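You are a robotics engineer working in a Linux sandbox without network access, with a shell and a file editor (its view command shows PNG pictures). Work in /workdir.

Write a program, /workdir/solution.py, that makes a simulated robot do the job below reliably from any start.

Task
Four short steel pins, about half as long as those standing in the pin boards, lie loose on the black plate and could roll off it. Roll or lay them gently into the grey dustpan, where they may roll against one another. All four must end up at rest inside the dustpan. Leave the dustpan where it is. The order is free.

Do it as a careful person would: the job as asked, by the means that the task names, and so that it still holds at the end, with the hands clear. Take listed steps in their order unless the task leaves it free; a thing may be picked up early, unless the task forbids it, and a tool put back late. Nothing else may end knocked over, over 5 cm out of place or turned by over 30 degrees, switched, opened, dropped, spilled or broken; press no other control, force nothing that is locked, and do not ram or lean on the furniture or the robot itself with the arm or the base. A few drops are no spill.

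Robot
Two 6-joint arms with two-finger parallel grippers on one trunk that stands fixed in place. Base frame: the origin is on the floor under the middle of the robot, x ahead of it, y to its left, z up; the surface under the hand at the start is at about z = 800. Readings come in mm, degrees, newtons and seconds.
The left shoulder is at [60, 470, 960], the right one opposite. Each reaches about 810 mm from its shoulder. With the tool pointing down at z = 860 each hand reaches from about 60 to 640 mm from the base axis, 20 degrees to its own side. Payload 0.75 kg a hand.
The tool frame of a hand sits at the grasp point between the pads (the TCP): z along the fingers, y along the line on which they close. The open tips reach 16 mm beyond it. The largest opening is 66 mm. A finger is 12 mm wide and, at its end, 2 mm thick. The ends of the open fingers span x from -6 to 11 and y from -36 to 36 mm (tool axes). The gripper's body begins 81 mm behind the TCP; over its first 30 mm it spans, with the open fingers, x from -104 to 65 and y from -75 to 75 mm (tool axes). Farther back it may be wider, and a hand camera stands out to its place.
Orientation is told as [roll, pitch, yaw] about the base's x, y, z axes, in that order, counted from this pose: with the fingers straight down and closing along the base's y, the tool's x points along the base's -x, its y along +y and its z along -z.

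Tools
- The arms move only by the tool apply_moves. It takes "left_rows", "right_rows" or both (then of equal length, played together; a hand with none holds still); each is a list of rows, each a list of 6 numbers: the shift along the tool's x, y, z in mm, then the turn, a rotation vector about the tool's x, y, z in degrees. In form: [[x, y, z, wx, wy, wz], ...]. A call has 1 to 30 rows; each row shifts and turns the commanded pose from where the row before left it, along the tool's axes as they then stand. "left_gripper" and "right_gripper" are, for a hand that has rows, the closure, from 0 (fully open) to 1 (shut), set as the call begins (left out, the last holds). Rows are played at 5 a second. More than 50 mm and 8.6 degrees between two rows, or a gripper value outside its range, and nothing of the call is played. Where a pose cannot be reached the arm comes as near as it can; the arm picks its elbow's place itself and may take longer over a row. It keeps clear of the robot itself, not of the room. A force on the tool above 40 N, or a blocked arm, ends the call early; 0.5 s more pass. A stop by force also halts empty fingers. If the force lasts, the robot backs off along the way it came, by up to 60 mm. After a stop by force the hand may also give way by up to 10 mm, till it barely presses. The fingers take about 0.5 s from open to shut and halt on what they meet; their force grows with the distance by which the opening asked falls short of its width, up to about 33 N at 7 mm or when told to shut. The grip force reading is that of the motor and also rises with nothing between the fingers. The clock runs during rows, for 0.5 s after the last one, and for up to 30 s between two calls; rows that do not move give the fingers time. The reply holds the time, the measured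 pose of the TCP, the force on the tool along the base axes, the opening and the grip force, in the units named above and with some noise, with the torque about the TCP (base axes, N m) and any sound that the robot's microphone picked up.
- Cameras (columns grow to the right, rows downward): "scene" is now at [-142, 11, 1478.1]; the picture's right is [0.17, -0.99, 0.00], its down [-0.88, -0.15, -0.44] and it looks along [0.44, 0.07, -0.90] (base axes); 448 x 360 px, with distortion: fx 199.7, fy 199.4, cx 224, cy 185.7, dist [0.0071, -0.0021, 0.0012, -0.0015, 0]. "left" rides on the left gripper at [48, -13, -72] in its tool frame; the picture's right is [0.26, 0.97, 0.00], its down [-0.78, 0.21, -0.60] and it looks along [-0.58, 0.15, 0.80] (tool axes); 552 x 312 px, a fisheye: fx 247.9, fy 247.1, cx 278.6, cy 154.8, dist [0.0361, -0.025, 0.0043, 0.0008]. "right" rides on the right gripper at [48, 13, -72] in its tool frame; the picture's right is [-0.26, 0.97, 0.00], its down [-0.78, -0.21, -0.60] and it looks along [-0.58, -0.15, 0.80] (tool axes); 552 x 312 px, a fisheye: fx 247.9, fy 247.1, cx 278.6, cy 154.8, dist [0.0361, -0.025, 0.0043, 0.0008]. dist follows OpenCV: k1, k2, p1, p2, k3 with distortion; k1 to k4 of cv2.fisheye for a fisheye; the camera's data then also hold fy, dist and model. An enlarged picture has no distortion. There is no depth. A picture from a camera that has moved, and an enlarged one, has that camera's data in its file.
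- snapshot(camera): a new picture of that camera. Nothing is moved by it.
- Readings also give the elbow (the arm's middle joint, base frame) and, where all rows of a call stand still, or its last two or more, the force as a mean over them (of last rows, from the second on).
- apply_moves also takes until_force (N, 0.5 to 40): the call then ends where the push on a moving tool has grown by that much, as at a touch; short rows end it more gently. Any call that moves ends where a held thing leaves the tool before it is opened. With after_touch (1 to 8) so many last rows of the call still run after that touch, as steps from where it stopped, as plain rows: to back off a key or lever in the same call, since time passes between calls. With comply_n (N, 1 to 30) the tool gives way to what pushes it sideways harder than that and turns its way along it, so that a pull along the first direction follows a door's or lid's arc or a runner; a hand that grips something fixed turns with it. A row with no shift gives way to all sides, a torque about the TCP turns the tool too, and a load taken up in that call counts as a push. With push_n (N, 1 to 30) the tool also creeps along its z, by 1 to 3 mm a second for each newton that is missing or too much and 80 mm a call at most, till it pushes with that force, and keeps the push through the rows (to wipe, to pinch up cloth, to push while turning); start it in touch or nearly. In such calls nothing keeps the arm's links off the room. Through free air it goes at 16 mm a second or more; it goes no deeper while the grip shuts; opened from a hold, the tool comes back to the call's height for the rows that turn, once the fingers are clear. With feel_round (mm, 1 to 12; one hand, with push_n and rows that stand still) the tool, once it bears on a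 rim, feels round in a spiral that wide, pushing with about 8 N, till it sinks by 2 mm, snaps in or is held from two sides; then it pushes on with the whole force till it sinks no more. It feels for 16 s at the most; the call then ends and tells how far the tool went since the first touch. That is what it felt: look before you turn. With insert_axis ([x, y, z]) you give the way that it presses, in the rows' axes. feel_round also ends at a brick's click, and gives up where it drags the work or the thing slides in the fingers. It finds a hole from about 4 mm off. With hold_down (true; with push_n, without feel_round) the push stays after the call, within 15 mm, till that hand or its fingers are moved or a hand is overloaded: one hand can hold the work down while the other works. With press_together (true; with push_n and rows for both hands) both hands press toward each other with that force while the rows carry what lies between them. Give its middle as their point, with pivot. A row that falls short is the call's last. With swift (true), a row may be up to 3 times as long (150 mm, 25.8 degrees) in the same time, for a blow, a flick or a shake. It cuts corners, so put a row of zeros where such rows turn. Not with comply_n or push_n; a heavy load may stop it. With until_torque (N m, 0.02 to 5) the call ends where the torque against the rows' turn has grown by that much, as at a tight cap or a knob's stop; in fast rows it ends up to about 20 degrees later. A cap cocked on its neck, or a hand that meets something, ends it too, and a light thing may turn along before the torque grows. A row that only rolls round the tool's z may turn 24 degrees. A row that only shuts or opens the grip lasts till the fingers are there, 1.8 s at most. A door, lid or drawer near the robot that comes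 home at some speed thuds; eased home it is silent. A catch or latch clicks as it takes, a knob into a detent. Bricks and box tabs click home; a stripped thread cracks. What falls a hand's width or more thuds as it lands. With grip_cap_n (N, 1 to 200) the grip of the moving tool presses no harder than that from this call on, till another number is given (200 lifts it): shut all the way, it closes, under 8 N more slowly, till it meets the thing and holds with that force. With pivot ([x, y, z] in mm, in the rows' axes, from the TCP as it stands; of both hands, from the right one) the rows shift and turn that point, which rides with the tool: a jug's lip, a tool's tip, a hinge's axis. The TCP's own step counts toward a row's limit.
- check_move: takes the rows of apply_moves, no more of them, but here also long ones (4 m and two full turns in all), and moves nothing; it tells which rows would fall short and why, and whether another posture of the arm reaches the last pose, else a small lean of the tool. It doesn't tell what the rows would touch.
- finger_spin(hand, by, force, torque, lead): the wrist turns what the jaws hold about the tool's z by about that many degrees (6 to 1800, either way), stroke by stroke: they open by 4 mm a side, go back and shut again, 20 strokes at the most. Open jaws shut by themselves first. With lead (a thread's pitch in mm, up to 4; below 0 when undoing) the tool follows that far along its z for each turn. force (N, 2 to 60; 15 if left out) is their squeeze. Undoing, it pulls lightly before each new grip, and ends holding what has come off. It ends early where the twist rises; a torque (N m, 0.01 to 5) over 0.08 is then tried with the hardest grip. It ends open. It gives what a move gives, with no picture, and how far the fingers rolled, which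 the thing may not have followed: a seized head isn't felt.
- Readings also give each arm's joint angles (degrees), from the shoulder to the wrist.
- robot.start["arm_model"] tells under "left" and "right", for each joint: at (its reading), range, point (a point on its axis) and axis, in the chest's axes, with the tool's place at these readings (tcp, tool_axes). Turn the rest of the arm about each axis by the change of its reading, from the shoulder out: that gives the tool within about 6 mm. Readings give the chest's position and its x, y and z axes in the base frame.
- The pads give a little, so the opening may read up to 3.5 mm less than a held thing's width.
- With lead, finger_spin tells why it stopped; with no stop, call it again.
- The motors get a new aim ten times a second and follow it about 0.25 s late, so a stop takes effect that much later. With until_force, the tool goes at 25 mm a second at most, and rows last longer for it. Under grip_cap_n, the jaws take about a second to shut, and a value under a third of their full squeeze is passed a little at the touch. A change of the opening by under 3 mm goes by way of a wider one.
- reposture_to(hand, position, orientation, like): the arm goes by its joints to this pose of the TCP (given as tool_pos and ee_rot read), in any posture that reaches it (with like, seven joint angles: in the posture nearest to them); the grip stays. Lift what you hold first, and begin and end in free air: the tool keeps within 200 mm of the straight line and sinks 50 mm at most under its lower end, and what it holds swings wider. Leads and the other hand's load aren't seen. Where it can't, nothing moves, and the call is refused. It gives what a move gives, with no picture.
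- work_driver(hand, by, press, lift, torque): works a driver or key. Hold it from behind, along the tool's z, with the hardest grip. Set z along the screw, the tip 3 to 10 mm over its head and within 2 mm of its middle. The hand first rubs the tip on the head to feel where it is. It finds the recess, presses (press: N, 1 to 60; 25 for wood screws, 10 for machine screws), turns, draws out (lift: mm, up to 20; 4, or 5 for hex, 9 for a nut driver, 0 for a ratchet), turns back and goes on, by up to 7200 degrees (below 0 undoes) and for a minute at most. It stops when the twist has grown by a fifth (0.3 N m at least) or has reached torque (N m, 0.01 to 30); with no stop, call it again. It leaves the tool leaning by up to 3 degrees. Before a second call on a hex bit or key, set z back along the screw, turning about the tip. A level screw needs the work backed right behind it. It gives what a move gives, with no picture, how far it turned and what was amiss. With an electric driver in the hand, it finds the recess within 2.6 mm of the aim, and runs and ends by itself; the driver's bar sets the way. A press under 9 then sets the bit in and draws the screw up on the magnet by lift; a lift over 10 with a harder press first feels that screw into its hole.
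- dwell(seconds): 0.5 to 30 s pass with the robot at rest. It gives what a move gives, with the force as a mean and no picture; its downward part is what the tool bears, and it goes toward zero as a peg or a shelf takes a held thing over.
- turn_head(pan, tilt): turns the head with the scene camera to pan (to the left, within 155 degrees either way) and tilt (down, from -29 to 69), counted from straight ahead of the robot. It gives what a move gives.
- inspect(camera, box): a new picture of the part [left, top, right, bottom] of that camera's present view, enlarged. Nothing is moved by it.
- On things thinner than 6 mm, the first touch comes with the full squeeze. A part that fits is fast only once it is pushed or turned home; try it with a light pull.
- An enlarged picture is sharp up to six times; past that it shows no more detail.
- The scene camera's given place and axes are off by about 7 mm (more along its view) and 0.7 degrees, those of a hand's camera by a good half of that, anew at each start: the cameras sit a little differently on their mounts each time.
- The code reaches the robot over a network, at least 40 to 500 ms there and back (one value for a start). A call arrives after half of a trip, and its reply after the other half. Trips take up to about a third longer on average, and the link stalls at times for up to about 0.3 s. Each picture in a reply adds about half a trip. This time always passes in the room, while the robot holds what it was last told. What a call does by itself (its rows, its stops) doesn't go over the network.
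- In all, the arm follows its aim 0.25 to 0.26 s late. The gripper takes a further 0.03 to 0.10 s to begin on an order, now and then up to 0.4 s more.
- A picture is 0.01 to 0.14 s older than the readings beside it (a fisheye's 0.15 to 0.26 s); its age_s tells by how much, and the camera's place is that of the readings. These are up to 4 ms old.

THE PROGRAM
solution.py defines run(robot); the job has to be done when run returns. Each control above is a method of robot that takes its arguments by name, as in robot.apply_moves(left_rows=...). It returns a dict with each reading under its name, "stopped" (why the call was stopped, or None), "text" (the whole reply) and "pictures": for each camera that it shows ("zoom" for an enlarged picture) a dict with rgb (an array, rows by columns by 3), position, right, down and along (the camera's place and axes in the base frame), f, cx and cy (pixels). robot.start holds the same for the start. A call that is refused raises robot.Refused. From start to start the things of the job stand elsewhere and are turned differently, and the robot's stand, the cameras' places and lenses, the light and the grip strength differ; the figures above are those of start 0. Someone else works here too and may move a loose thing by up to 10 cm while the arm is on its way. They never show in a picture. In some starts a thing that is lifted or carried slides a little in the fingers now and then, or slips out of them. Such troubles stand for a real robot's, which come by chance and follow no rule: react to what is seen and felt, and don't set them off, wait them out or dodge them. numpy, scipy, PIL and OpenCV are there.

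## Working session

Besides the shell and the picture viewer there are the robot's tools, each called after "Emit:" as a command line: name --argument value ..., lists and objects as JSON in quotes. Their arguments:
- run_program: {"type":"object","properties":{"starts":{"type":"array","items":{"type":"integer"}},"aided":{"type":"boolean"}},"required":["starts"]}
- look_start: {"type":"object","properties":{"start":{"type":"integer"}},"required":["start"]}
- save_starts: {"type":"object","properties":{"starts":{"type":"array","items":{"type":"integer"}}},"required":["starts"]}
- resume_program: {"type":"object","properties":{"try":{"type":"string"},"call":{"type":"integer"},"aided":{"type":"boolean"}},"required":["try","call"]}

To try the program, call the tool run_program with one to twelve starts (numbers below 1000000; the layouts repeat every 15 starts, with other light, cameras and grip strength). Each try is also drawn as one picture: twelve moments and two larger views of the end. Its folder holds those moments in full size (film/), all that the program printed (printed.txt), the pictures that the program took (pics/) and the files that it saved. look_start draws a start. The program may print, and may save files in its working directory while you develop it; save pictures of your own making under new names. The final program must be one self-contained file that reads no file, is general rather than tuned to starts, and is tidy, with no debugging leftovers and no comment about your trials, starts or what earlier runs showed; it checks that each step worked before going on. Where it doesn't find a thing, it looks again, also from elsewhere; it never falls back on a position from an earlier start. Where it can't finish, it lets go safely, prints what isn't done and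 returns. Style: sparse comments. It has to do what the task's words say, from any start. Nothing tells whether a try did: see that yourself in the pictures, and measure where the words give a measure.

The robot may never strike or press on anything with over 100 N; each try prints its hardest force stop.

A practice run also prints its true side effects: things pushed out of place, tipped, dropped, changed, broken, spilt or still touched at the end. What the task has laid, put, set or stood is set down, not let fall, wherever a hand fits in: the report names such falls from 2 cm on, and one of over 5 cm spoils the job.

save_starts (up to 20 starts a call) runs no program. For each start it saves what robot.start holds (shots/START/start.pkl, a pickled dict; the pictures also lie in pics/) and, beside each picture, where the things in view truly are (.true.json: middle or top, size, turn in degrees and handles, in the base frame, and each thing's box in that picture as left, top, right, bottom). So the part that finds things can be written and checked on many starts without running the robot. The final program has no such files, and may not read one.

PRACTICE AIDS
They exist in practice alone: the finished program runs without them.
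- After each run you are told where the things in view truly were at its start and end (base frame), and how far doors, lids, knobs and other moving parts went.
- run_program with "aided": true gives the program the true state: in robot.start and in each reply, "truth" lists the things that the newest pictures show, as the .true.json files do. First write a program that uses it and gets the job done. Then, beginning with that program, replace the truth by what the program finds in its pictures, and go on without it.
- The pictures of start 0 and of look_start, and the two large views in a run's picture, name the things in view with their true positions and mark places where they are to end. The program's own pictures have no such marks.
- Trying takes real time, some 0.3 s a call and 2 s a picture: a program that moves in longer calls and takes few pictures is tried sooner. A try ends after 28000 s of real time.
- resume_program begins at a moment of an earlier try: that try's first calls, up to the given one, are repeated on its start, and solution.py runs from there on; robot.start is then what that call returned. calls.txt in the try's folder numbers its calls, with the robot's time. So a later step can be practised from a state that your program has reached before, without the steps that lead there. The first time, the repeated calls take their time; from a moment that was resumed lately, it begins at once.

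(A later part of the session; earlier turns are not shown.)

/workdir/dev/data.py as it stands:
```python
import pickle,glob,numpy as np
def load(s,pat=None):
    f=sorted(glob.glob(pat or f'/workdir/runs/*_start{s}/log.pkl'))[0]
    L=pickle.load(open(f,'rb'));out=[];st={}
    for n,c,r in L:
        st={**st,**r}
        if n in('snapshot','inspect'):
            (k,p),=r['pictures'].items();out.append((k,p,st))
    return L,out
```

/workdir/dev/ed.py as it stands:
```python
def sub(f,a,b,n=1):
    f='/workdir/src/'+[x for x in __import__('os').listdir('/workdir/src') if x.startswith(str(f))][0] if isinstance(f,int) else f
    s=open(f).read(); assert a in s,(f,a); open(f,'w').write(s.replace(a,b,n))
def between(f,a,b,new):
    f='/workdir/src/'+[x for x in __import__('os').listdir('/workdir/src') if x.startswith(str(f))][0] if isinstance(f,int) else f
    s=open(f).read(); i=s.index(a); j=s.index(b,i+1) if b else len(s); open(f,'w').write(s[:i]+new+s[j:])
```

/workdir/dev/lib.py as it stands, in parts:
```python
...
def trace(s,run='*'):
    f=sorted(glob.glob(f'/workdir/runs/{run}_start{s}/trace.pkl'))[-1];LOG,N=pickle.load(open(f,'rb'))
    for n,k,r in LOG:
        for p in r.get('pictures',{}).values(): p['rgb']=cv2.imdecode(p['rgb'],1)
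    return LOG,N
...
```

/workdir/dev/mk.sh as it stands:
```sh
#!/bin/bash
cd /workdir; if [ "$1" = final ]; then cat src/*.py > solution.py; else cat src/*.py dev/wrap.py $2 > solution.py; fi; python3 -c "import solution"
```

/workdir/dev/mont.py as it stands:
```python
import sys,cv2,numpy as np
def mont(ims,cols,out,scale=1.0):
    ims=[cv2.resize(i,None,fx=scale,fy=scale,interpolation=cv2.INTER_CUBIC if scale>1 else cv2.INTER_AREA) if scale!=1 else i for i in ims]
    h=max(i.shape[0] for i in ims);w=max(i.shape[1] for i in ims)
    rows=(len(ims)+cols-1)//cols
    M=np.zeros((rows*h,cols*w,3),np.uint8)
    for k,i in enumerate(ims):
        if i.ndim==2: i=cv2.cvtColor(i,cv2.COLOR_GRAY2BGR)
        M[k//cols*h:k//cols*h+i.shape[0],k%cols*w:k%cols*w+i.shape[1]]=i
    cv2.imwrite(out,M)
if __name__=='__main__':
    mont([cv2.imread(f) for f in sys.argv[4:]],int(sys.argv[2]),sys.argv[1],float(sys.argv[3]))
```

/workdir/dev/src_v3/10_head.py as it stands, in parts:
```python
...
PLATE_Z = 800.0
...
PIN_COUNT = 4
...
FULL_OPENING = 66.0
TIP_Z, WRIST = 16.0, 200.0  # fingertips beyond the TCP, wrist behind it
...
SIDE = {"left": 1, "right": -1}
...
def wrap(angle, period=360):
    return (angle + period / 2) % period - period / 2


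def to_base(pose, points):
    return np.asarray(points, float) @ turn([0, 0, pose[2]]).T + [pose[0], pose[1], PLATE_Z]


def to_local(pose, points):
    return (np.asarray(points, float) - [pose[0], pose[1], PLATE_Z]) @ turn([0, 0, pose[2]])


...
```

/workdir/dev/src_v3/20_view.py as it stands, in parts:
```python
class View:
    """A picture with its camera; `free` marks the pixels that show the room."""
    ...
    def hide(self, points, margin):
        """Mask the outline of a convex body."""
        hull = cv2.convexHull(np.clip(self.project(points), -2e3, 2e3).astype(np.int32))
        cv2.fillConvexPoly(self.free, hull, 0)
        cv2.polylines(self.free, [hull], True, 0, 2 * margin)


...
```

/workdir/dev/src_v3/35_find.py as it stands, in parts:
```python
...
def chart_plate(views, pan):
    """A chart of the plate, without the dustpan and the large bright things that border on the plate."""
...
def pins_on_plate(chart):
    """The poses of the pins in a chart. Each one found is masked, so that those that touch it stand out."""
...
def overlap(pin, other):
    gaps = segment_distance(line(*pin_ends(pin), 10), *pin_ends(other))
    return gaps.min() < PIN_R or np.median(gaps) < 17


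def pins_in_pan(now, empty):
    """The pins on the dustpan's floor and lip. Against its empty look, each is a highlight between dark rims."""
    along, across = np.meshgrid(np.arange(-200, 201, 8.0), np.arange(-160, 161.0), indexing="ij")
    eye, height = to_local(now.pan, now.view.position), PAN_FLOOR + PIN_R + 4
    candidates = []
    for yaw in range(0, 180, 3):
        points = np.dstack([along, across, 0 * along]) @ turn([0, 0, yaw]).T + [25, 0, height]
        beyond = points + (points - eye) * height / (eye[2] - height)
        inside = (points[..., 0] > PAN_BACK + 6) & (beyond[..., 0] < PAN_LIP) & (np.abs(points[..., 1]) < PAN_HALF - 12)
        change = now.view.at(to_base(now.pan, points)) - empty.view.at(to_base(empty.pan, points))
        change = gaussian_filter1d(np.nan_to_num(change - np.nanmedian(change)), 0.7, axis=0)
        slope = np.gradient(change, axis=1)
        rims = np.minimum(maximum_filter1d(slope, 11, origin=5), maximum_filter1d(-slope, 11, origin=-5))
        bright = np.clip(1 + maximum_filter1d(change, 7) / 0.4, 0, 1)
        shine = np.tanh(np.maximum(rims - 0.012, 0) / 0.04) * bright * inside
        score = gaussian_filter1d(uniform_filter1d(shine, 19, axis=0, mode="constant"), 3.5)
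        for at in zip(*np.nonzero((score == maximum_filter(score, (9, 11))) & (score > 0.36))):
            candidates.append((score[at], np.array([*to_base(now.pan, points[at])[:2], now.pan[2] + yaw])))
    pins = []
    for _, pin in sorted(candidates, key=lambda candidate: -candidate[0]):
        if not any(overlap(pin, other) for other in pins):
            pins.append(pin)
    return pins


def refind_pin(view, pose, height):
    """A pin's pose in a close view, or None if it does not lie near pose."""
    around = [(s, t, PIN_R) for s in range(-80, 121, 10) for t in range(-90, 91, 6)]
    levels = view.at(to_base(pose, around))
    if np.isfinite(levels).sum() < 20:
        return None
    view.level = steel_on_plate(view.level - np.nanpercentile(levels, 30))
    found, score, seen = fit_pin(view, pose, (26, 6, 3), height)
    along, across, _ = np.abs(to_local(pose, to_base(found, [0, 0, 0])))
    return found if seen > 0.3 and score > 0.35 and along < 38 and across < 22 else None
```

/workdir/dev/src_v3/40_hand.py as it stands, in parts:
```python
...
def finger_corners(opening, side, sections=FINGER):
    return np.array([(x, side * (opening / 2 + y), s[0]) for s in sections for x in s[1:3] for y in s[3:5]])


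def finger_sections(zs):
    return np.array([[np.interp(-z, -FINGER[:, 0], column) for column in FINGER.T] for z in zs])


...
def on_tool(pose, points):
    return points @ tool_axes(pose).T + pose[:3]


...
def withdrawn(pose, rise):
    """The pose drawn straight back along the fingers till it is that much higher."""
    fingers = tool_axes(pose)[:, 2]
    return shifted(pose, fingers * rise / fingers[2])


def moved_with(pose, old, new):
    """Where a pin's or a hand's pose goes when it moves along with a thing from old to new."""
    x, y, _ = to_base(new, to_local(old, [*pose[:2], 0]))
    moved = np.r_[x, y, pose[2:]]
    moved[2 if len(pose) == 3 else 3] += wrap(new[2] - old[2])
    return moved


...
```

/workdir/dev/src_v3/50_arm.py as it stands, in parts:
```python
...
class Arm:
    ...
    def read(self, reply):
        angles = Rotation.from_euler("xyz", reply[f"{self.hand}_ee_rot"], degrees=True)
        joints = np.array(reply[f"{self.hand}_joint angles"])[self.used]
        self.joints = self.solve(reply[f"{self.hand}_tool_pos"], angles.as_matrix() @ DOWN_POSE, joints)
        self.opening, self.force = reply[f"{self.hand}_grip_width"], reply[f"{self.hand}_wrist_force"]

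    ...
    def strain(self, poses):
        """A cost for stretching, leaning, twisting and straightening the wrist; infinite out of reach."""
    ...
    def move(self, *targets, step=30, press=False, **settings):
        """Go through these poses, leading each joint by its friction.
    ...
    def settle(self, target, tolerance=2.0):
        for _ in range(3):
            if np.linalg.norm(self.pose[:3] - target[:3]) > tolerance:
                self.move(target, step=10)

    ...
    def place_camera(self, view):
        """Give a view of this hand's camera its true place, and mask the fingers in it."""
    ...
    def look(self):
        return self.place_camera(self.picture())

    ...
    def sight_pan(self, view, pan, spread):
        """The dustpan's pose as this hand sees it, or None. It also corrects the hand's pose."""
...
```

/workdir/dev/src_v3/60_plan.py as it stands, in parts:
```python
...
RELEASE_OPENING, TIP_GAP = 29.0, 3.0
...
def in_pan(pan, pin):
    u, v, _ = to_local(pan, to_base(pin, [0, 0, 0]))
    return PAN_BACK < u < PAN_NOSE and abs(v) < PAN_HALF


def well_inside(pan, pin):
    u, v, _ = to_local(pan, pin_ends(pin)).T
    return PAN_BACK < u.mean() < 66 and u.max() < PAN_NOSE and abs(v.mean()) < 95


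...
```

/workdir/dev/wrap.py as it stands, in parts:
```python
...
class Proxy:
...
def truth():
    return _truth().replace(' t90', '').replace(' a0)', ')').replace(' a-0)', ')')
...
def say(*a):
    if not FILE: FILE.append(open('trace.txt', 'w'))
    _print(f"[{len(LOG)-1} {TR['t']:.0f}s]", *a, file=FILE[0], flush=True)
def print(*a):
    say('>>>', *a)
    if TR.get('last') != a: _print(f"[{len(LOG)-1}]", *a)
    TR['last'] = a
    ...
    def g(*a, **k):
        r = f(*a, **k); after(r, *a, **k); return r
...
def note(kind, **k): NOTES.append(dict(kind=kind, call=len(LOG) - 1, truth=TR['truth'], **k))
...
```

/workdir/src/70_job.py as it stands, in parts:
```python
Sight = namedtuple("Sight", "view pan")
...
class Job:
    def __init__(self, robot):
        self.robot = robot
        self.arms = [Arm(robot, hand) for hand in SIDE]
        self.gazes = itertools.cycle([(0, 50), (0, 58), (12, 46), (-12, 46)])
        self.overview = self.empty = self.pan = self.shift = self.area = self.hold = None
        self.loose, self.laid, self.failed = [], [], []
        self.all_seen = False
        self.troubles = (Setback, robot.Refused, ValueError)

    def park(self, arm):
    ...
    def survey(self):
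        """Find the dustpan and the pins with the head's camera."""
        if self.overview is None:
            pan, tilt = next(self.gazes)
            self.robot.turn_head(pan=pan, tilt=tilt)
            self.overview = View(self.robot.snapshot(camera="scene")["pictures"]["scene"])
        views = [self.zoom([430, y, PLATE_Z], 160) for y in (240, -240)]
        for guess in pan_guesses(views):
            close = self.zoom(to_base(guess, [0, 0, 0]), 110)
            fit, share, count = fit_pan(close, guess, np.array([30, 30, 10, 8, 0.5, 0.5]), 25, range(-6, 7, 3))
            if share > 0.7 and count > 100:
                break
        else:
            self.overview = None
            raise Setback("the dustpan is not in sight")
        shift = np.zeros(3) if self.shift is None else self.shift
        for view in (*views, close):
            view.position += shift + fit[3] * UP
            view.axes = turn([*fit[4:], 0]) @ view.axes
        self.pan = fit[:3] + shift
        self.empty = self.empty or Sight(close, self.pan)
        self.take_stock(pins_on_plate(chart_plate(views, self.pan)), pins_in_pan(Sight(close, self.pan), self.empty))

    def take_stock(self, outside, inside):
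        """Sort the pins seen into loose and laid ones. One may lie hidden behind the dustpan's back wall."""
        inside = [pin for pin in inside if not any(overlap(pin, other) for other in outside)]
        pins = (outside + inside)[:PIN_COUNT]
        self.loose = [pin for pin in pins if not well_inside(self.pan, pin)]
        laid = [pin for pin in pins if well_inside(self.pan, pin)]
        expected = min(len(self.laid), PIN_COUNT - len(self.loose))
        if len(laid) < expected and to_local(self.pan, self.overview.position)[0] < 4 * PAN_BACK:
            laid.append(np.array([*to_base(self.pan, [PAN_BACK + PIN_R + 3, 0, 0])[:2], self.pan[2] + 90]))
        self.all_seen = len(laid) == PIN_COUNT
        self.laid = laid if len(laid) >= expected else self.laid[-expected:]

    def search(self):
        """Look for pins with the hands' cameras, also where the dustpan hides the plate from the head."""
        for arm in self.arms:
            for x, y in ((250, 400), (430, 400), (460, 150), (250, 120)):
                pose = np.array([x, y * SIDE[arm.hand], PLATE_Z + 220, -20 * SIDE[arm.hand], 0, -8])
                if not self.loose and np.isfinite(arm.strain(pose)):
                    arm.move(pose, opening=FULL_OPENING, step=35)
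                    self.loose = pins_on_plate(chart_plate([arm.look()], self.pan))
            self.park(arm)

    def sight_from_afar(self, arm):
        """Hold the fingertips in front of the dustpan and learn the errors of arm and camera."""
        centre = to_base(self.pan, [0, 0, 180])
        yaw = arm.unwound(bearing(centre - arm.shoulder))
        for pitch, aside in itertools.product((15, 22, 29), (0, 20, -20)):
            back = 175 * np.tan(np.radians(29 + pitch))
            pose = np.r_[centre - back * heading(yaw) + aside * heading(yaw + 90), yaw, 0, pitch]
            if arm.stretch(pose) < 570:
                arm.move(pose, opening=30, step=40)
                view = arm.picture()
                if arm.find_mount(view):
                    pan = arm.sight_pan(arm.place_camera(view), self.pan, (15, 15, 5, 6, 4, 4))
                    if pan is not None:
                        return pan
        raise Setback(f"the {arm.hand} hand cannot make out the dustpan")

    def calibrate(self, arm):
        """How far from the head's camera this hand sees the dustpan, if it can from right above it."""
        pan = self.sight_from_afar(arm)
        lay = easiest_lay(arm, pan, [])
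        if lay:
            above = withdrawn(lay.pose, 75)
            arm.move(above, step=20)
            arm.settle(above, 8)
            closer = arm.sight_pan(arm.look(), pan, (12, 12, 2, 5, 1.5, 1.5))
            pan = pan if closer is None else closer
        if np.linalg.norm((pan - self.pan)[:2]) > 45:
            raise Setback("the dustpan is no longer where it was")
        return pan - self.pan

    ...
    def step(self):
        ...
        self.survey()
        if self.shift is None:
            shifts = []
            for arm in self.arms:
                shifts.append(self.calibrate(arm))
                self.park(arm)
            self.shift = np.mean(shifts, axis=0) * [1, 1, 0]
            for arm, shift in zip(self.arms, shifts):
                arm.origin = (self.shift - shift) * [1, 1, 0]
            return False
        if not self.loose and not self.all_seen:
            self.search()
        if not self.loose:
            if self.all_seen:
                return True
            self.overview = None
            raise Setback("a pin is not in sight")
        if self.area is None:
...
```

View /workdir/runs/017_start12/film.png

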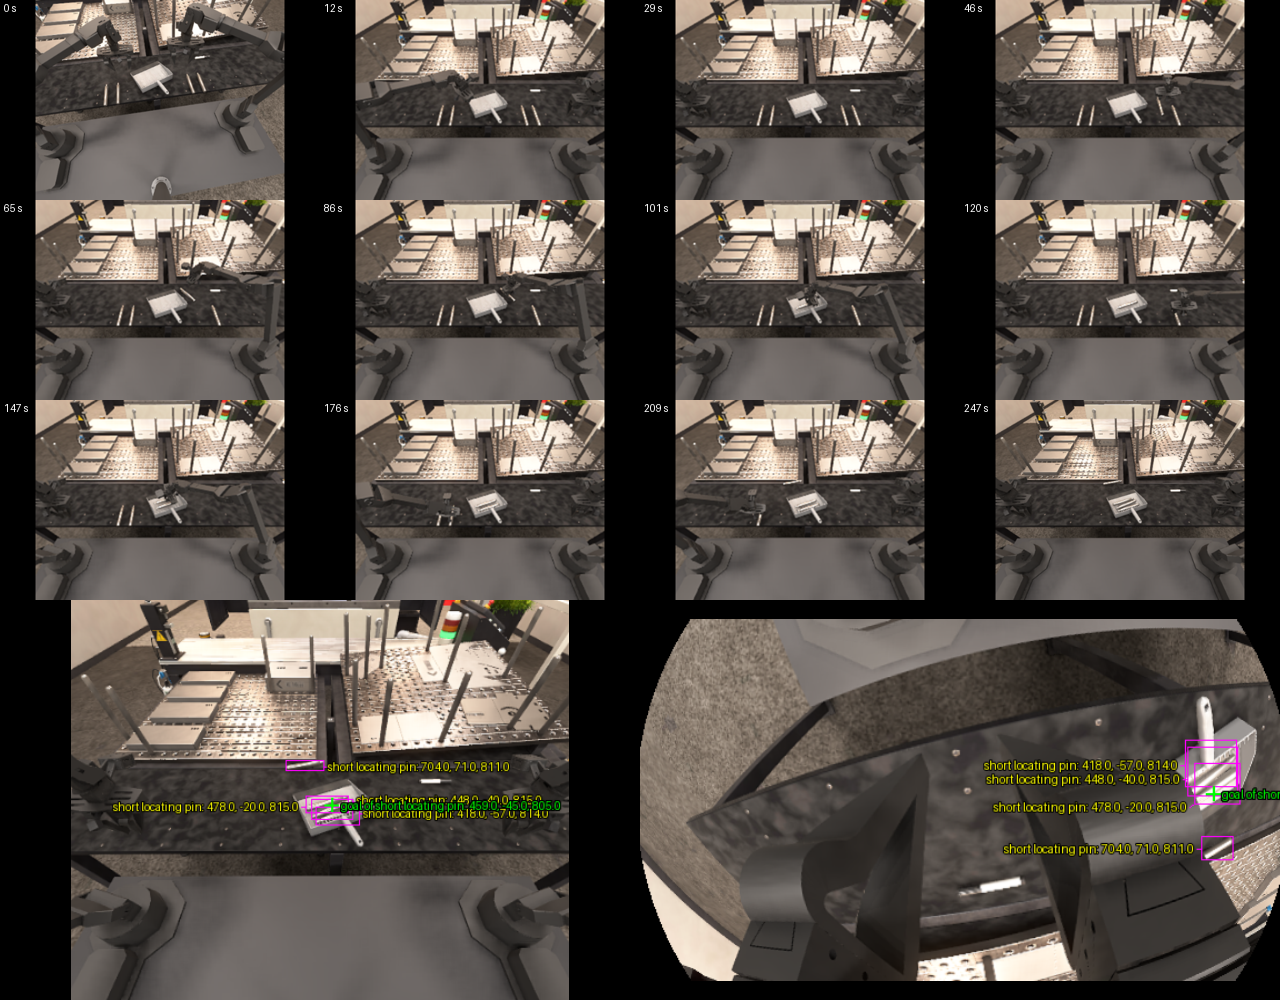

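```bash
cd /workdir; cat dev/lib.py | head -40; cat > dev/s1.py <<'EOF'
import sys,pickle,cv2,numpy as np
sys.path.insert(0,'/workdir')
exec(''.join(open(f).read() for f in sorted(__import__('glob').glob('/workdir/src/*.py'))))
np.set_printoptions(precision=1,suppress=True,linewidth=200)
def load(r):
    LOG,N=pickle.load(open(f'/workdir/runs/{r}/trace.pkl','rb'))
    return LOG,N
def pic(LOG,i):
    p=dict(list(LOG[i][2]['pictures'].values())[0]); p['rgb']=cv2.imdecode(p['rgb'],1); return p
def hand_view(LOG,n):
    v=View(pic(LOG,n['call'])); v.position,v.axes=n['view']
    sections = finger_sections(np.linspace(TIP_Z, -70, 10))
    for side, i in itertools.product((1, -1), range(len(sections) - 1)):
        v.hide(on_tool(n['pose'], finger_corners(n['w'], side, sections[i:i + 2])), 4)
    return v
if __name__=='__main__':
    LOG,N=load(sys.argv[1]); a,b=int(sys.argv[2]),int(sys.argv[3])
    pan=[n for n in N if n['kind']=='survey'][-1]['pan']
    rows=[]
    for n in N:
        if n['kind']=='look' and a<=n['call']<=b:
            v=hand_view(LOG,n); ch=chart_plate([v],pan); P=pins_on_plate(ch); print(n['call'],n['hand'],n['pose'],P)
            im=(ch.level*200+40*(1-ch.free)).astype(np.uint8)[::-1,::-1]
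            im=cv2.cvtColor(cv2.resize(im,(614,312)),cv2.COLOR_GRAY2BGR)
            rows.append(np.hstack([pic(LOG,n['call'])['rgb'][...,::-1],im]))
    cv2.imwrite('/tmp/s1.png',np.vstack(rows[-4:]))
EOF
python3 dev/s1.py 017_start0 178 187
```

```text
import glob,sys
sys.path.insert(0,'/workdir/dev')
exec(''.join(open(f).read() for f in sorted(glob.glob('/workdir/src/*.py'))))
from mont import mont
from data import *
import time
np.set_printoptions(suppress=True,linewidth=200,precision=1)
def rot_of(rpy): return Rotation.from_euler('xyz',rpy,degrees=True).as_matrix()@DOWN_POSE
def bgr(p): return np.ascontiguousarray(p['rgb'][:,:,::-1])
def dots(im,px,col,S=1):
    for u in px:
        if np.abs(u).max()<3000: cv2.circle(im,tuple(int(round((a+.5)*S-.5)) for a in u),1 if S>1 else 0,col,-1)
def mount_of(start,h):
    m=start['arm_model'][h];R=Rotation.from_matrix(np.array(m['tool_axes']).T).as_matrix();v=View(start['pictures'][h])
    return R.T@(v.position-start[h+'_tool_pos']),R.T@v.axes
def trace(s,run='*'):
    f=sorted(glob.glob(f'/workdir/runs/{run}_start{s}/trace.pkl'))[-1];LOG,N=pickle.load(open(f,'rb'))
    for n,k,r in LOG:
        for p in r.get('pictures',{}).values(): p['rgb']=cv2.imdecode(p['rgb'],1)
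    return LOG,N
def pic(LOG,i): return list(LOG[i][2]['pictures'].values())[0]
def fitsize(im,w=552): return cv2.resize(im,(w,int(im.shape[0]*w/im.shape[1])),interpolation=cv2.INTER_CUBIC)
def look_view(L,n):
    v=View(pic(L,n['call']));v.position,v.axes=n['view']
    sec=finger_sections(np.linspace(TIP_Z,-70,10))
    for side,i in itertools.product((1,-1),range(9)): v.hide(on_tool(n['pose'],finger_corners(n['w'],side,sec[i:i+2])),4)
    return v
179 left [ 246.   397.8 1019.4  -20.3    0.5   -8.1] []
181 left [ 429.9  396.1 1019.8  -19.8   -0.3   -8.3] []
183 left [ 250.9  120.8 1023.6  -20.1    0.1   -7. ] []
186 right [ 249.6 -396.9 1021.2   19.9   -0.3   -8.5] [array([191.1,  -3. , 270. ])]
```

View /tmp/s1.png

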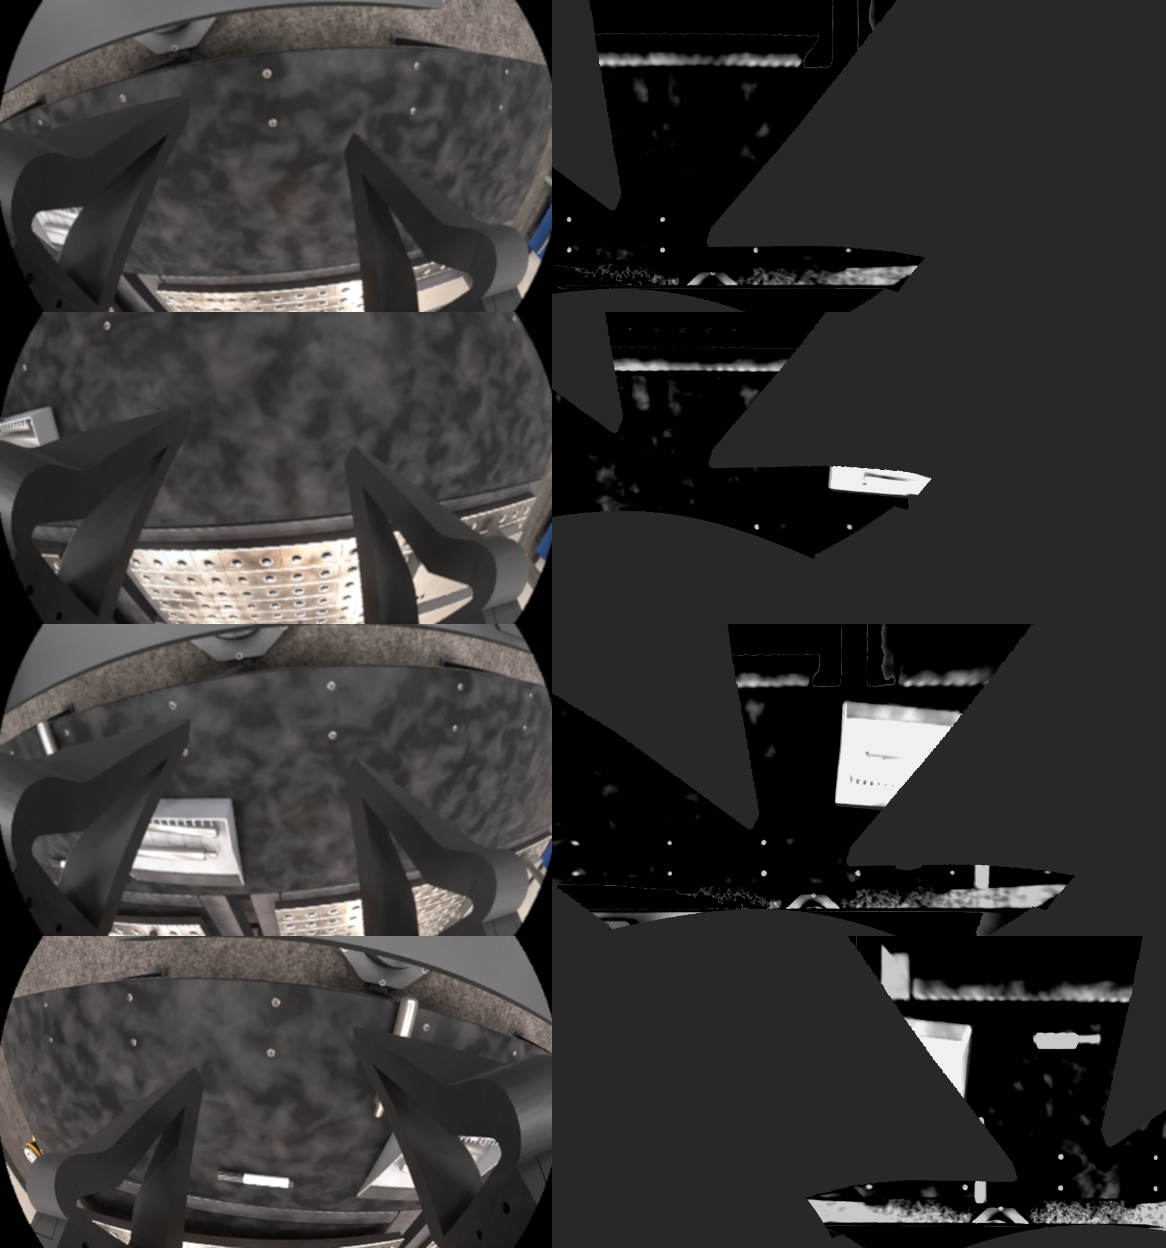

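```bash
cd /workdir; cat > /tmp/e.py <<'EOF'
exec(open('/workdir/dev/ed.py').read())
between(70, '''        self.take_stock(pins_on_plate(chart_plate''', '''    def sight_from_afar''', '''        self.take_stock(pins_on_plate(chart_plate(views, self.pan)), pins_in_pan(Sight(close, self.pan), self.empty))

    def take_stock(self, outside, inside):
        """Sort the pins seen into loose and laid ones. The dustpan's back wall may hide one from the head."""
        pins = distinct(outside + inside)
        for arm, (pose, empty) in sorted(self.lookouts.items(), key=lambda item: item[0].strain(item[1][0])):
            if len(pins) < PIN_COUNT and self.laid:
                arm.move(withdrawn(pose, 40), opening=RELEASE_OPENING, step=35)
                self.hover(arm, pose)
                pins = distinct(pins + pins_in_pan(Sight(arm.look(), self.pan), empty))
                self.park(arm)
        self.loose = [pin for pin in pins[:PIN_COUNT] if not well_inside(self.pan, pin)]
        laid = [pin for pin in pins[:PIN_COUNT] if well_inside(self.pan, pin)]
        self.all_seen = len(laid) == PIN_COUNT
        expected = min(len(self.laid), PIN_COUNT - len(self.loose))
        self.laid = laid if len(laid) >= expected else self.laid[-expected:]

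    def hover(self, arm, pose):
        arm.move(pose, step=20)
        arm.settle(pose, 4)

    def search(self):
        """Look for pins with the hands' cameras, also where the dustpan hides the plate from the head."""
        nearest = self.area[0][0] - 80 if self.area else 0
        for arm in self.arms:
            for x, y, pitch in ((270, 400, 0), (410, 370, 20), (400, 130, 20), (270, 120, 0)):
                pose = np.array([x, y * SIDE[arm.hand], PLATE_Z + 260, 0, 0, pitch])
                if not self.loose and np.isfinite(arm.strain(pose)):
                    arm.move(pose, opening=FULL_OPENING, step=35)
                    self.loose = [pin for pin in pins_on_plate(chart_plate([arm.look()], self.pan)) if pin[0] > nearest]
            self.park(arm)

''')
sub(70, '''            arm.move(above, step=20)
            arm.settle(above, 8)
            closer = arm.sight_pan(arm.look(), pan, (12, 12, 2, 5, 1.5, 1.5))
            pan = pan if closer is None else closer
''', '''            self.hover(arm, above)
            view = arm.look()
            closer = arm.sight_pan(view, pan, (12, 12, 2, 5, 1.5, 1.5))
            pan = pan if closer is None else closer
            self.lookouts[arm] = arm.pose, Sight(arm.place_camera(view), pan)
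''')
sub(70, '''        self.all_seen = False
''', '''        self.lookouts = {}
        self.all_seen = False
''')
sub(70, '''                arm.origin = (self.shift - shift) * [1, 1, 0]
''', '''                arm.origin = (self.shift - shift) * [1, 1, 0]
''')
sub(35, '''def pins_in_pan(now''', '''def distinct(pins):
    kept = []
    for pin in pins:
        if not any(overlap(pin, other) for other in kept):
            kept.append(pin)
    return kept


def pins_in_pan(now''')
between(35, '''    pins = []
    for _, pin in sorted(candidates''', '''def refind_pin''', '''    return distinct(pin for _, pin in sorted(candidates, key=lambda candidate: -candidate[0]))


''')
EOF
python3 /tmp/e.py; sed -n 30,120p src/70_job.py
```

```text
        edges = [round(edge) for edge in (*(middle - half), *(middle + half))]
        return View(self.robot.inspect(camera="scene", box=edges)["pictures"]["zoom"])

    def survey(self):
        """Find the dustpan and the pins with the head's camera."""
        if self.overview is None:
            pan, tilt = next(self.gazes)
            self.robot.turn_head(pan=pan, tilt=tilt)
            self.overview = View(self.robot.snapshot(camera="scene")["pictures"]["scene"])
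        views = [self.zoom([430, y, PLATE_Z], 160) for y in (240, -240)]
        for guess in pan_guesses(views):
            close = self.zoom(to_base(guess, [0, 0, 0]), 110)
            fit, share, count = fit_pan(close, guess, np.array([30, 30, 10, 8, 0.5, 0.5]), 25, range(-6, 7, 3))
            if share > 0.7 and count > 100:
                break
        else:
            self.overview = None
            raise Setback("the dustpan is not in sight")
        shift = np.zeros(3) if self.shift is None else self.shift
        for view in (*views, close):
            view.position += shift + fit[3] * UP
            view.axes = turn([*fit[4:], 0]) @ view.axes
        self.pan = fit[:3] + shift
        self.empty = self.empty or Sight(close, self.pan)
        self.take_stock(pins_on_plate(chart_plate(views, self.pan)), pins_in_pan(Sight(close, self.pan), self.empty))

    def take_stock(self, outside, inside):
        """Sort the pins seen into loose and laid ones. The dustpan's back wall may hide one from the head."""
        pins = distinct(outside + inside)
        for arm, (pose, empty) in sorted(self.lookouts.items(), key=lambda item: item[0].strain(item[1][0])):
            if len(pins) < PIN_COUNT and self.laid:
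                arm.move(withdrawn(pose, 40), opening=RELEASE_OPENING, step=35)
                self.hover(arm, pose)
                pins = distinct(pins + pins_in_pan(Sight(arm.look(), self.pan), empty))
                self.park(arm)
        self.loose = [pin for pin in pins[:PIN_COUNT] if not well_inside(self.pan, pin)]
        laid = [pin for pin in pins[:PIN_COUNT] if well_inside(self.pan, pin)]
        self.all_seen = len(laid) == PIN_COUNT
        expected = min(len(self.laid), PIN_COUNT - len(self.loose))
        self.laid = laid if len(laid) >= expected else self.laid[-expected:]

    def hover(self, arm, pose):
        arm.move(pose, step=20)
        arm.settle(pose, 4)

    def search(self):
        """Look for pins with the hands' cameras, also where the dustpan hides the plate from the head."""
        nearest = self.area[0][0] - 80 if self.area else 0
        for arm in self.arms:
            for x, y, pitch in ((270, 400, 0), (410, 370, 20), (400, 130, 20), (270, 120, 0)):
                pose = np.array([x, y * SIDE[arm.hand], PLATE_Z + 260, 0, 0, pitch])
                if not self.loose and np.isfinite(arm.strain(pose)):
                    arm.move(pose, opening=FULL_OPENING, step=35)
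                    self.loose = [pin for pin in pins_on_plate(chart_plate([arm.look()], self.pan)) if pin[0] > nearest]
            self.park(arm)

    def sight_from_afar(self, arm):
        """Hold the fingertips in front of the dustpan and learn the errors of arm and camera."""
        centre = to_base(self.pan, [0, 0, 180])
        yaw = arm.unwound(bearing(centre - arm.shoulder))
        for pitch, aside in itertools.product((15, 22, 29), (0, 20, -20)):
            back = 175 * np.tan(np.radians(29 + pitch))
            pose = np.r_[centre - back * heading(yaw) + aside * heading(yaw + 90), yaw, 0, pitch]
            if arm.stretch(pose) < 570:
                arm.move(pose, opening=30, step=40)
                view = arm.picture()
                if arm.find_mount(view):
                    pan = arm.sight_pan(arm.place_camera(view), self.pan, (15, 15, 5, 6, 4, 4))
                    if pan is not None:
                        return pan
        raise Setback(f"the {arm.hand} hand cannot make out the dustpan")

    def calibrate(self, arm):
        """How far from the head's camera this hand sees the dustpan, if it can from right above it."""
        pan = self.sight_from_afar(arm)
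        lay = easiest_lay(arm, pan, [])
        if lay:
            above = withdrawn(lay.pose, 75)
            self.hover(arm, above)
            view = arm.look()
            closer = arm.sight_pan(view, pan, (12, 12, 2, 5, 1.5, 1.5))
            pan = pan if closer is None else closer
            self.lookouts[arm] = arm.pose, Sight(arm.place_camera(view), pan)
        if np.linalg.norm((pan - self.pan)[:2]) > 45:
            raise Setback("the dustpan is no longer where it was")
        return pan - self.pan

    def pick(self, arm, pin, grasp):
        pose = grasp.pose
        height = ground(self.pan, pin) + PIN_R
```

```bash
cd /workdir; cat > /tmp/e.py <<'EOF'
exec(open('/workdir/dev/ed.py').read())
between(70, '''        for arm, (pose, empty) in sorted(''', '''        self.loose = [pin for pin in pins[:PIN_COUNT]''', '''        for arm in self.lookouts:
            if len(pins) < PIN_COUNT and self.laid:
                pins = distinct(pins + self.look_into_pan(arm))
''')
between(70, '''    def hover(''', '''    def search(''', '''    def look_into_pan(self, arm):
        """The pins that a hand sees from where it once saw the dustpan empty."""
        pose, empty = self.lookouts[arm]
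        pose = moved_with(pose, empty.pan, self.pan)
        arm.move(pose, opening=RELEASE_OPENING, step=25)
        arm.settle(pose)
        now = Sight(arm.look(), self.pan)
        self.park(arm)
        return pins_in_pan(now, empty)

''')
sub(70, '''            self.hover(arm, above)
''', '''            arm.move(above, step=20)
            arm.settle(above, 8)
''')
sub(70, 'arm.move(pose, opening=30, step=40)', 'arm.move(pose, opening=RELEASE_OPENING, step=40)')
EOF
python3 /tmp/e.py
cat > dev/h_peek.py <<'EOF'

# ---- peek test
def rel(j, p): return np.r_[to_local(j.pan, to_base(p, [0, 0, 0]))[:2], wrap(p[2] - j.pan[2] - 90, 180)]
_pip = pins_in_pan
def pins_in_pan(now, empty):
    r = _pip(now, empty)
    if now.view.fisheye is not None:
        import copy
        def pack(s):
            v = copy.copy(s.view); v.level = v.level.astype(np.float16); return v.__dict__, s.pan
        note('peek', now=pack(now), empty=pack(empty))
    return r
_ts = Job.take_stock
def take_stock(j, o, i):
    if j.shift is not None:
        for arm in j.lookouts:
            say('PEEK', arm.hand, *[rel(j, p) for p in j.look_into_pan(arm)], '|', truth())
    lk, j.lookouts = j.lookouts, {}
    try: _ts(j, o, i)
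    finally: j.lookouts = lk
    if len(j.laid) == 4: j.all_seen = True
Job.take_stock = take_stock
EOF
dev/mk.sh dev dev/h_peek.py
```

```text
(no output)
```

Emit:
run_program --starts '[105,107,113,117,119,106]' --aided true

```text
start 105: the program ran to its end; ended at 426 s after 235 calls; force stops 0; side effects: none; picture: runs/018_start105/film.png
truly, at the start (base frame, mm): short locating pin middle [306.0, 250.0, 811.0], turned -90.0 degrees; dustpan top [473.0, -88.0, 805.0], turned -5.0 degrees; short locating pin middle [305.0, -250.0, 811.0], turned -90.0 degrees; short locating pin middle [306.0, 330.0, 811.0], turned -90.0 degrees; short locating pin middle [305.0, -330.0, 811.0], turned -90.0 degrees; dustpan middle [435.0, -85.0, 832.0], turned -5.0 degrees; locating pin middle [693.0, -197.0, 1010.0], turned -90.0 degrees; marker pen middle [550.0, -420.0, 809.0], turned -90.0 degrees
truly, at the end (base frame, mm): short locating pin middle [452.0, -73.0, 814.0], turned 168.0 degrees; dustpan top [473.0, -88.0, 805.0], turned -5.0 degrees; short locating pin middle [409.0, -79.0, 814.0], turned 172.0 degrees; short locating pin middle [508.0, -86.0, 815.0], turned -5.0 degrees; short locating pin middle [475.0, -87.0, 815.0], turned -9.0 degrees; marker pen middle [550.0, -420.0, 809.0], turned -90.0 degrees
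truly, parts that move: long blank flange turns from -100 (shut) to 100 (open) degrees: 0 at the start, 0 to 0 on the way, 0 at the end; long blank flange turns from -100 (shut) to 100 (open) degrees: -0 at the start, -0 to -0 on the way, -0 at the end; long blank flange turns from -100 (shut) to 100 (open) degrees: -0 at the start, -0 to -0 on the way, -0 at the end
[235] All four pins lie in the dustpan.
[235] END pan[473. -88.  -5.] in(-22,13,14 a-7) in(-65,3,14 a-3) in(35,5,15) in(2,1,15 a-4) maxF 30

start 107: the program ran to its end; ended at 439 s after 237 calls; force stops 0; side effects: none; picture: runs/018_start107/film.png
truly, at the start (base frame, mm): short locating pin middle [356.0, 200.0, 811.0], turned -90.0 degrees; dustpan top [551.0, -114.0, 805.0], turned 1.0 degrees; short locating pin middle [356.0, -300.0, 811.0], turned -90.0 degrees; short locating pin middle [356.0, 280.0, 811.0], turned -90.0 degrees; short locating pin middle [356.0, -380.0, 811.0], turned -90.0 degrees; dustpan middle [513.0, -115.0, 832.0], turned 1.0 degrees
truly, at the end (base frame, mm): short locating pin middle [539.0, -122.0, 815.0], turned -178.0 degrees; dustpan top [551.0, -114.0, 805.0], turned 1.0 degrees; short locating pin middle [486.0, -118.0, 814.0], turned -2.0 degrees; short locating pin middle [598.0, -118.0, 815.0], turned 2.0 degrees; short locating pin middle [515.0, -134.0, 814.0], turned 4.0 degrees
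truly, parts that move: long blank flange turns from -100 (shut) to 100 (open) degrees: 0 at the start, 0 to 0 on the way, 0 at the end; long blank flange turns from -100 (shut) to 100 (open) degrees: -0 at the start, -0 to -0 on the way, -0 at the end; long blank flange turns from -100 (shut) to 100 (open) degrees: -0 at the start, -0 to -0 on the way, -0 at the end
[25] Looking again: the pin is no longer where it was.
[237] All four pins lie in the dustpan.
[237] END pan[ 551. -114.    1.] in(-12,-8,15 a1) in(-65,-3,14 a-3) in(47,-5,15 a1) in(-36,-19,14 a3) maxF 30

start 113: the program ran to its end; ended at 513 s after 249 calls; force stops 0; side effects: none; picture: runs/018_start113/film.png
truly, at the start (base frame, mm): short locating pin middle [356.0, 250.0, 811.0], turned -90.0 degrees; dustpan top [536.0, 17.0, 805.0], turned -27.0 degrees; short locating pin middle [355.0, -250.0, 811.0], turned -90.0 degrees; short locating pin middle [356.0, 330.0, 811.0], turned -90.0 degrees; short locating pin middle [355.0, -330.0, 811.0], turned -90.0 degrees; dustpan middle [503.0, 34.0, 832.0], turned -27.0 degrees
truly, at the end (base frame, mm): short locating pin middle [530.0, 30.0, 814.0], turned 152.0 degrees; dustpan top [536.0, 17.0, 805.0], turned -27.0 degrees; short locating pin middle [503.0, 27.0, 814.0], turned -27.0 degrees; short locating pin middle [574.0, -19.0, 815.0], turned 154.0 degrees; short locating pin middle [542.0, 5.0, 815.0], turned 152.0 degrees
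truly, parts that move: long blank flange turns from -100 (shut) to 100 (open) degrees: 0 at the start, 0 to 0 on the way, 0 at the end; long blank flange turns from -100 (shut) to 100 (open) degrees: -0 at the start, -0 to -0 on the way, -0 at the end; long blank flange turns from -100 (shut) to 100 (open) degrees: -0 at the start, -0 to -0 on the way, -0 at the end
[201] Looking again: stopped in row 17 (right hand): the held thing left the tool; the commanded pose is now the measured one.
[249] All four pins lie in the dustpan.
[249] END pan[536.  17. -27.] in(-11,9,14 a-1) in(-34,-6,14) in(50,-15,15 a1) in(11,-8,15 a-1) maxF 32

start 117: the program ran to its end; ended at 340 s after 189 calls; force stops 0; side effects: none; picture: runs/018_start117/film.png
truly, at the start (base frame, mm): short locating pin middle [356.0, 200.0, 811.0], turned -90.0 degrees; dustpan top [458.0, -45.0, 805.0], turned 22.0 degrees; short locating pin middle [355.0, -300.0, 811.0], turned -90.0 degrees; short locating pin middle [356.0, 280.0, 811.0], turned -90.0 degrees; short locating pin middle [355.0, -380.0, 811.0], turned -90.0 degrees; dustpan middle [423.0, -59.0, 832.0], turned 22.0 degrees
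truly, at the end (base frame, mm): short locating pin middle [457.0, -34.0, 815.0], turned -155.0 degrees; dustpan top [458.0, -45.0, 805.0], turned 22.0 degrees; short locating pin middle [391.0, -62.0, 814.0], turned -158.0 degrees; short locating pin middle [491.0, -19.0, 815.0], turned -158.0 degrees; short locating pin middle [434.0, -48.0, 815.0], turned 28.0 degrees
truly, parts that move: long blank flange turns from -100 (shut) to 100 (open) degrees: 0 at the start, 0 to 0 on the way, 0 at the end; long blank flange turns from -100 (shut) to 100 (open) degrees: -0 at the start, -0 to -0 on the way, -0 at the end
[189] All four pins lie in the dustpan.
[189] END pan[458. -45.  22.] in(3,11,15 a3) in(-68,9,14) in(40,12,15) in(-23,6,15 a6) maxF 30

start 119: the program ran to its end; ended at 399 s after 183 calls; force stops 0; side effects: none; picture: runs/018_start119/film.png
truly, at the start (base frame, mm): short locating pin middle [356.0, 250.0, 811.0], turned -90.0 degrees; dustpan top [507.0, 10.0, 805.0], turned -6.0 degrees; short locating pin middle [355.0, -250.0, 811.0], turned -90.0 degrees; short locating pin middle [356.0, 330.0, 811.0], turned -90.0 degrees; short locating pin middle [355.0, -330.0, 811.0], turned -90.0 degrees; dustpan middle [469.0, 14.0, 832.0], turned -6.0 degrees; locating pin middle [743.0, -197.0, 1010.0], turned -90.0 degrees
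truly, at the end (base frame, mm): short locating pin middle [471.0, 26.0, 814.0], turned 169.0 degrees; dustpan top [507.0, 10.0, 805.0], turned -6.0 degrees; short locating pin middle [491.0, 1.0, 814.0], turned -8.0 degrees; short locating pin middle [516.0, 23.0, 815.0], turned 171.0 degrees; short locating pin middle [555.0, -5.0, 815.0], turned -7.0 degrees
truly, parts that move: long blank flange turns from -100 (shut) to 100 (open) degrees: 0 at the start, 0 to 0 on the way, 0 at the end; long blank flange turns from -100 (shut) to 100 (open) degrees: -0 at the start, -0 to -0 on the way, -0 at the end
[183] All four pins lie in the dustpan.
[183] END pan[507.  10.  -6.] in(-37,12,14 a-5) in(-15,-11,14 a-2) in(8,14,15 a-3) in(49,-10,15 a-1) maxF 32

start 106: the program ran to its end; ended at 395 s after 199 calls; force stops 0; side effects: none; picture: runs/018_start106/film.png
truly, at the start (base frame, mm): short locating pin middle [356.0, 300.0, 811.0], turned -90.0 degrees; dustpan top [420.0, -5.0, 805.0], turned 167.0 degrees; short locating pin middle [356.0, -200.0, 811.0], turned -90.0 degrees; short locating pin middle [356.0, 380.0, 811.0], turned -90.0 degrees; short locating pin middle [356.0, -280.0, 811.0], turned -90.0 degrees; dustpan middle [457.0, -13.0, 832.0], turned 167.0 degrees; locating pin middle [743.0, -147.0, 1010.0], turned -90.0 degrees; marker pen middle [600.0, -370.0, 809.0], turned -90.0 degrees
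truly, at the end (base frame, mm): short locating pin middle [428.0, -13.0, 815.0], turned 165.0 degrees; dustpan top [421.0, -5.0, 805.0], turned 167.0 degrees; short locating pin middle [488.0, -19.0, 814.0], turned 167.0 degrees; short locating pin middle [397.0, -1.0, 815.0], turned 168.0 degrees; short locating pin middle [456.0, -11.0, 814.0], turned 166.0 degrees
[199] All four pins lie in the dustpan.
[199] END pan[421.  -5. 167.] in(-9,6,15 a-2) in(-68,-1,14) in(24,2,15 a1) in(-35,-2,14 a-1) maxF 28
```

```bash
cd /workdir; cat > dev/p1.py <<'EOF'
exec(open('/workdir/dev/s1.py').read().split("if __name__")[0])
import glob,pickle
def unpack(d,pan):
    v=View.__new__(View); v.__dict__.update(d); v.level=v.level.astype(np.float32); return Sight(v,pan)
def cases(pat):
    for f in sorted(glob.glob(f'/workdir/runs/{pat}/trace.pkl')):
        r=f.split('/')[3]; LOG,N=load(r)
        for n in N:
            if n['kind']=='peek':
                k=max(i for i in range(n['call']+1) if LOG[i][0]=='snapshot')
                T=[t for i in range(k-8,k+1) for t in [LOG[i][2].get('truth')] if t and any(x['name']=='dustpan' and 'top' in x for x in t)]
                T=[x for x in N if x['kind']=='survey' and x['call']>=n['call']][0]['truth']
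                T=[LOG[i][2]['truth'] for i in range(k) if LOG[i][0]=='inspect'][-1]
                P=[t for t in T if t['name']=='dustpan' and 'top' in t][0]; pan=np.array([*P['top'][:2],P['yaw']])
                tr=[np.r_[to_local(pan,t['centre'])[:2],wrap(t['yaw']-pan[2],180)] for t in T if t['name'].startswith('short') and in_pan(pan,[*t['centre'][:2],0])]
                yield r,LOG[k][1]['camera'],pic(LOG,k),unpack(*n['now']),unpack(*n['empty']),sorted(tr,key=lambda t:t[0])
def rel(pan,p): return np.r_[to_local(pan, to_base(p, [0, 0, 0]))[:2], wrap(p[2] - pan[2] - 90, 180)]
if __name__=='__main__':
    ims=[]
    for r,h,p,now,empty,tr in cases(sys.argv[1]):
        got=sorted([rel(now.pan,p) for p in pins_in_pan(now,empty)],key=lambda t:t[0])
        print(r[9:],h[0],'true',[round(t[0]) for t in tr],'got',[(round(g[0]),round(g[2])) for g in got], '' if len(tr)==len(got) else '<<<')
        if len(tr)==4: ims.append(cv2.resize(p['rgb'][...,::-1],(414,234)))
    while len(ims)%3: ims.append(ims[0]*0)
    cv2.imwrite('/tmp/p1.png',np.vstack([np.hstack(ims[i:i+3]) for i in range(0,len(ims),3)]))
EOF
python3 dev/p1.py '018*'
```

```text
105 l true [] got [] 
105 r true [] got [] 
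105 l true [0] got [] <<<
105 r true [0] got [(2, 0), (80, 0)] <<<
105 l true [-31, 3] got [(-30, 0), (-3, -6)] 
105 r true [-31, 3] got [(-25, -6), (5, 0)] 
105 l true [-65, -21, 14] got [(-64, -6), (-22, -6), (15, 0)] 
105 r true [-65, -21, 14] got [(-65, -3), (-18, -9), (15, 0)] 
105 l true [-65, -21, 14] got [(-64, -6), (-22, -6), (15, 0)] 
105 r true [-65, -21, 14] got [(-65, -3), (-18, -9), (16, 0)] 
105 l true [-65, -22, 2, 35] got [(-64, -6), (-24, -6), (3, -3), (37, 0)] 
105 r true [-65, -22, 2, 35] got [(-65, -3), (-21, -6), (3, -3), (37, 0)] 
106 l true [] got [] 
106 r true [] got [] 
106 l true [-29] got [(-26, 0)] 
106 r true [-29] got [(-27, 0)] 
106 l true [-68, -16] got [(-67, 0), (-15, 0)] 
106 r true [-68, -16] got [(-68, 0), (-17, -3)] 
106 l true [-68, -35, 6] got [(-67, 0), (-34, 0), (9, 3)] 
106 r true [-68, -35, 6] got [(-68, 0), (-40, -9), (7, 0), (82, 0)] <<<
106 l true [-68, -35, -9, 24] got [(-67, 0), (-34, 0), (-8, 0), (26, 0), (83, 0)] <<<
106 r true [-68, -35, -9, 24] got [(-68, 0), (-36, -3), (-12, -6), (27, 3)] 
107 r true [] got [] 
107 r true [] got [] 
107 r true [-15] got [(-13, 3)] 
107 r true [-65, 4] got [(-65, -3), (3, 3)] 
107 r true [-65, 4] got [(-65, -3), (5, 3)] 
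107 r true [-65, -35, 12] got [(-63, -3), (-33, 0), (13, 0)] 
107 r true [-65, -35, 12] got [(-65, -3), (-33, 0), (13, 0)] 
107 r true [-65, -36, -12, 47] got [(-65, -3), (-34, 0), (-8, -3), (48, 3)] 
113 l true [] got [] 
113 r true [] got [] 
113 l true [6] got [(7, 0)] 
113 r true [6] got [(10, -3), (74, 0)] <<<
113 l true [-33, 6] got [(-32, -3), (8, 0), (74, 0)] <<<
113 r true [-33, 6] got [(9, 0)] <<<
113 l true [-33, 0, 31] got [(-32, -3), (4, 0), (34, 0)] 
113 r true [-33, 0, 31] got [(5, -6)] <<<
113 l true [-33, 0, 31] got [(-32, -3), (4, 0), (34, 0), (74, 0)] <<<
113 r true [-33, 0, 31] got [(5, -6), (74, 0)] <<<
113 l true [-33, 0, 31] got [(-33, -3), (4, 0), (33, 0)] 
113 r true [-33, 0, 31] got [(5, -6)] <<<
113 l true [-34, -11, 11, 50] got [(-34, -3), (-9, 0), (13, 0), (52, 0), (71, 0)] <<<
113 r true [-34, -11, 11, 50] got [(-8, -3), (19, -6), (54, 0)] <<<
117 l true [] got [] 
117 r true [] got [] 
117 l true [-17] got [(-16, 0)] 
117 r true [-17] got [(-17, 0)] 
117 l true [-48, -2] got [(-46, 0), (-2, 0), (80, 0)] <<<
117 r true [-48, -2] got [(-48, 0), (-4, 3)] 
117 l true [-68, -22, 14] got [(-66, 0), (-18, 12), (14, -3)] 
117 r true [-68, -22, 14] got [(-66, 0), (-19, 9), (15, 0)] 
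117 l true [-68, -23, 3, 40] got [(-66, -3), (-19, 12), (5, 3), (42, 0)] 
117 r true [-68, -23, 3, 40] got [(-67, 0), (-20, 0), (3, 3), (41, -3)] 
119 l true [] got [] 
119 r true [] got [] 
119 l true [1] got [(-1, -3)] 
119 r true [1] got [(2, 0), (76, 0)] <<<
119 l true [-33, 28] got [(-31, 3), (28, -3)] 
119 r true [-33, 28] got [(-31, 0), (31, 0), (76, 0)] <<<
119 l true [-37, 0, 28] got [(-41, -9), (0, -3), (28, -3)] 
119 r true [-37, 0, 28] got [(-37, -6), (1, 0), (30, 0)] 
119 l true [-37, -15, 8, 49] got [(-37, -3), (-13, -3), (7, -6), (50, -3)] 
119 r true [-37, -15, 8, 49] got [(-37, -6), (-13, -3), (9, -3), (49, 3), (72, 0)] <<<
```

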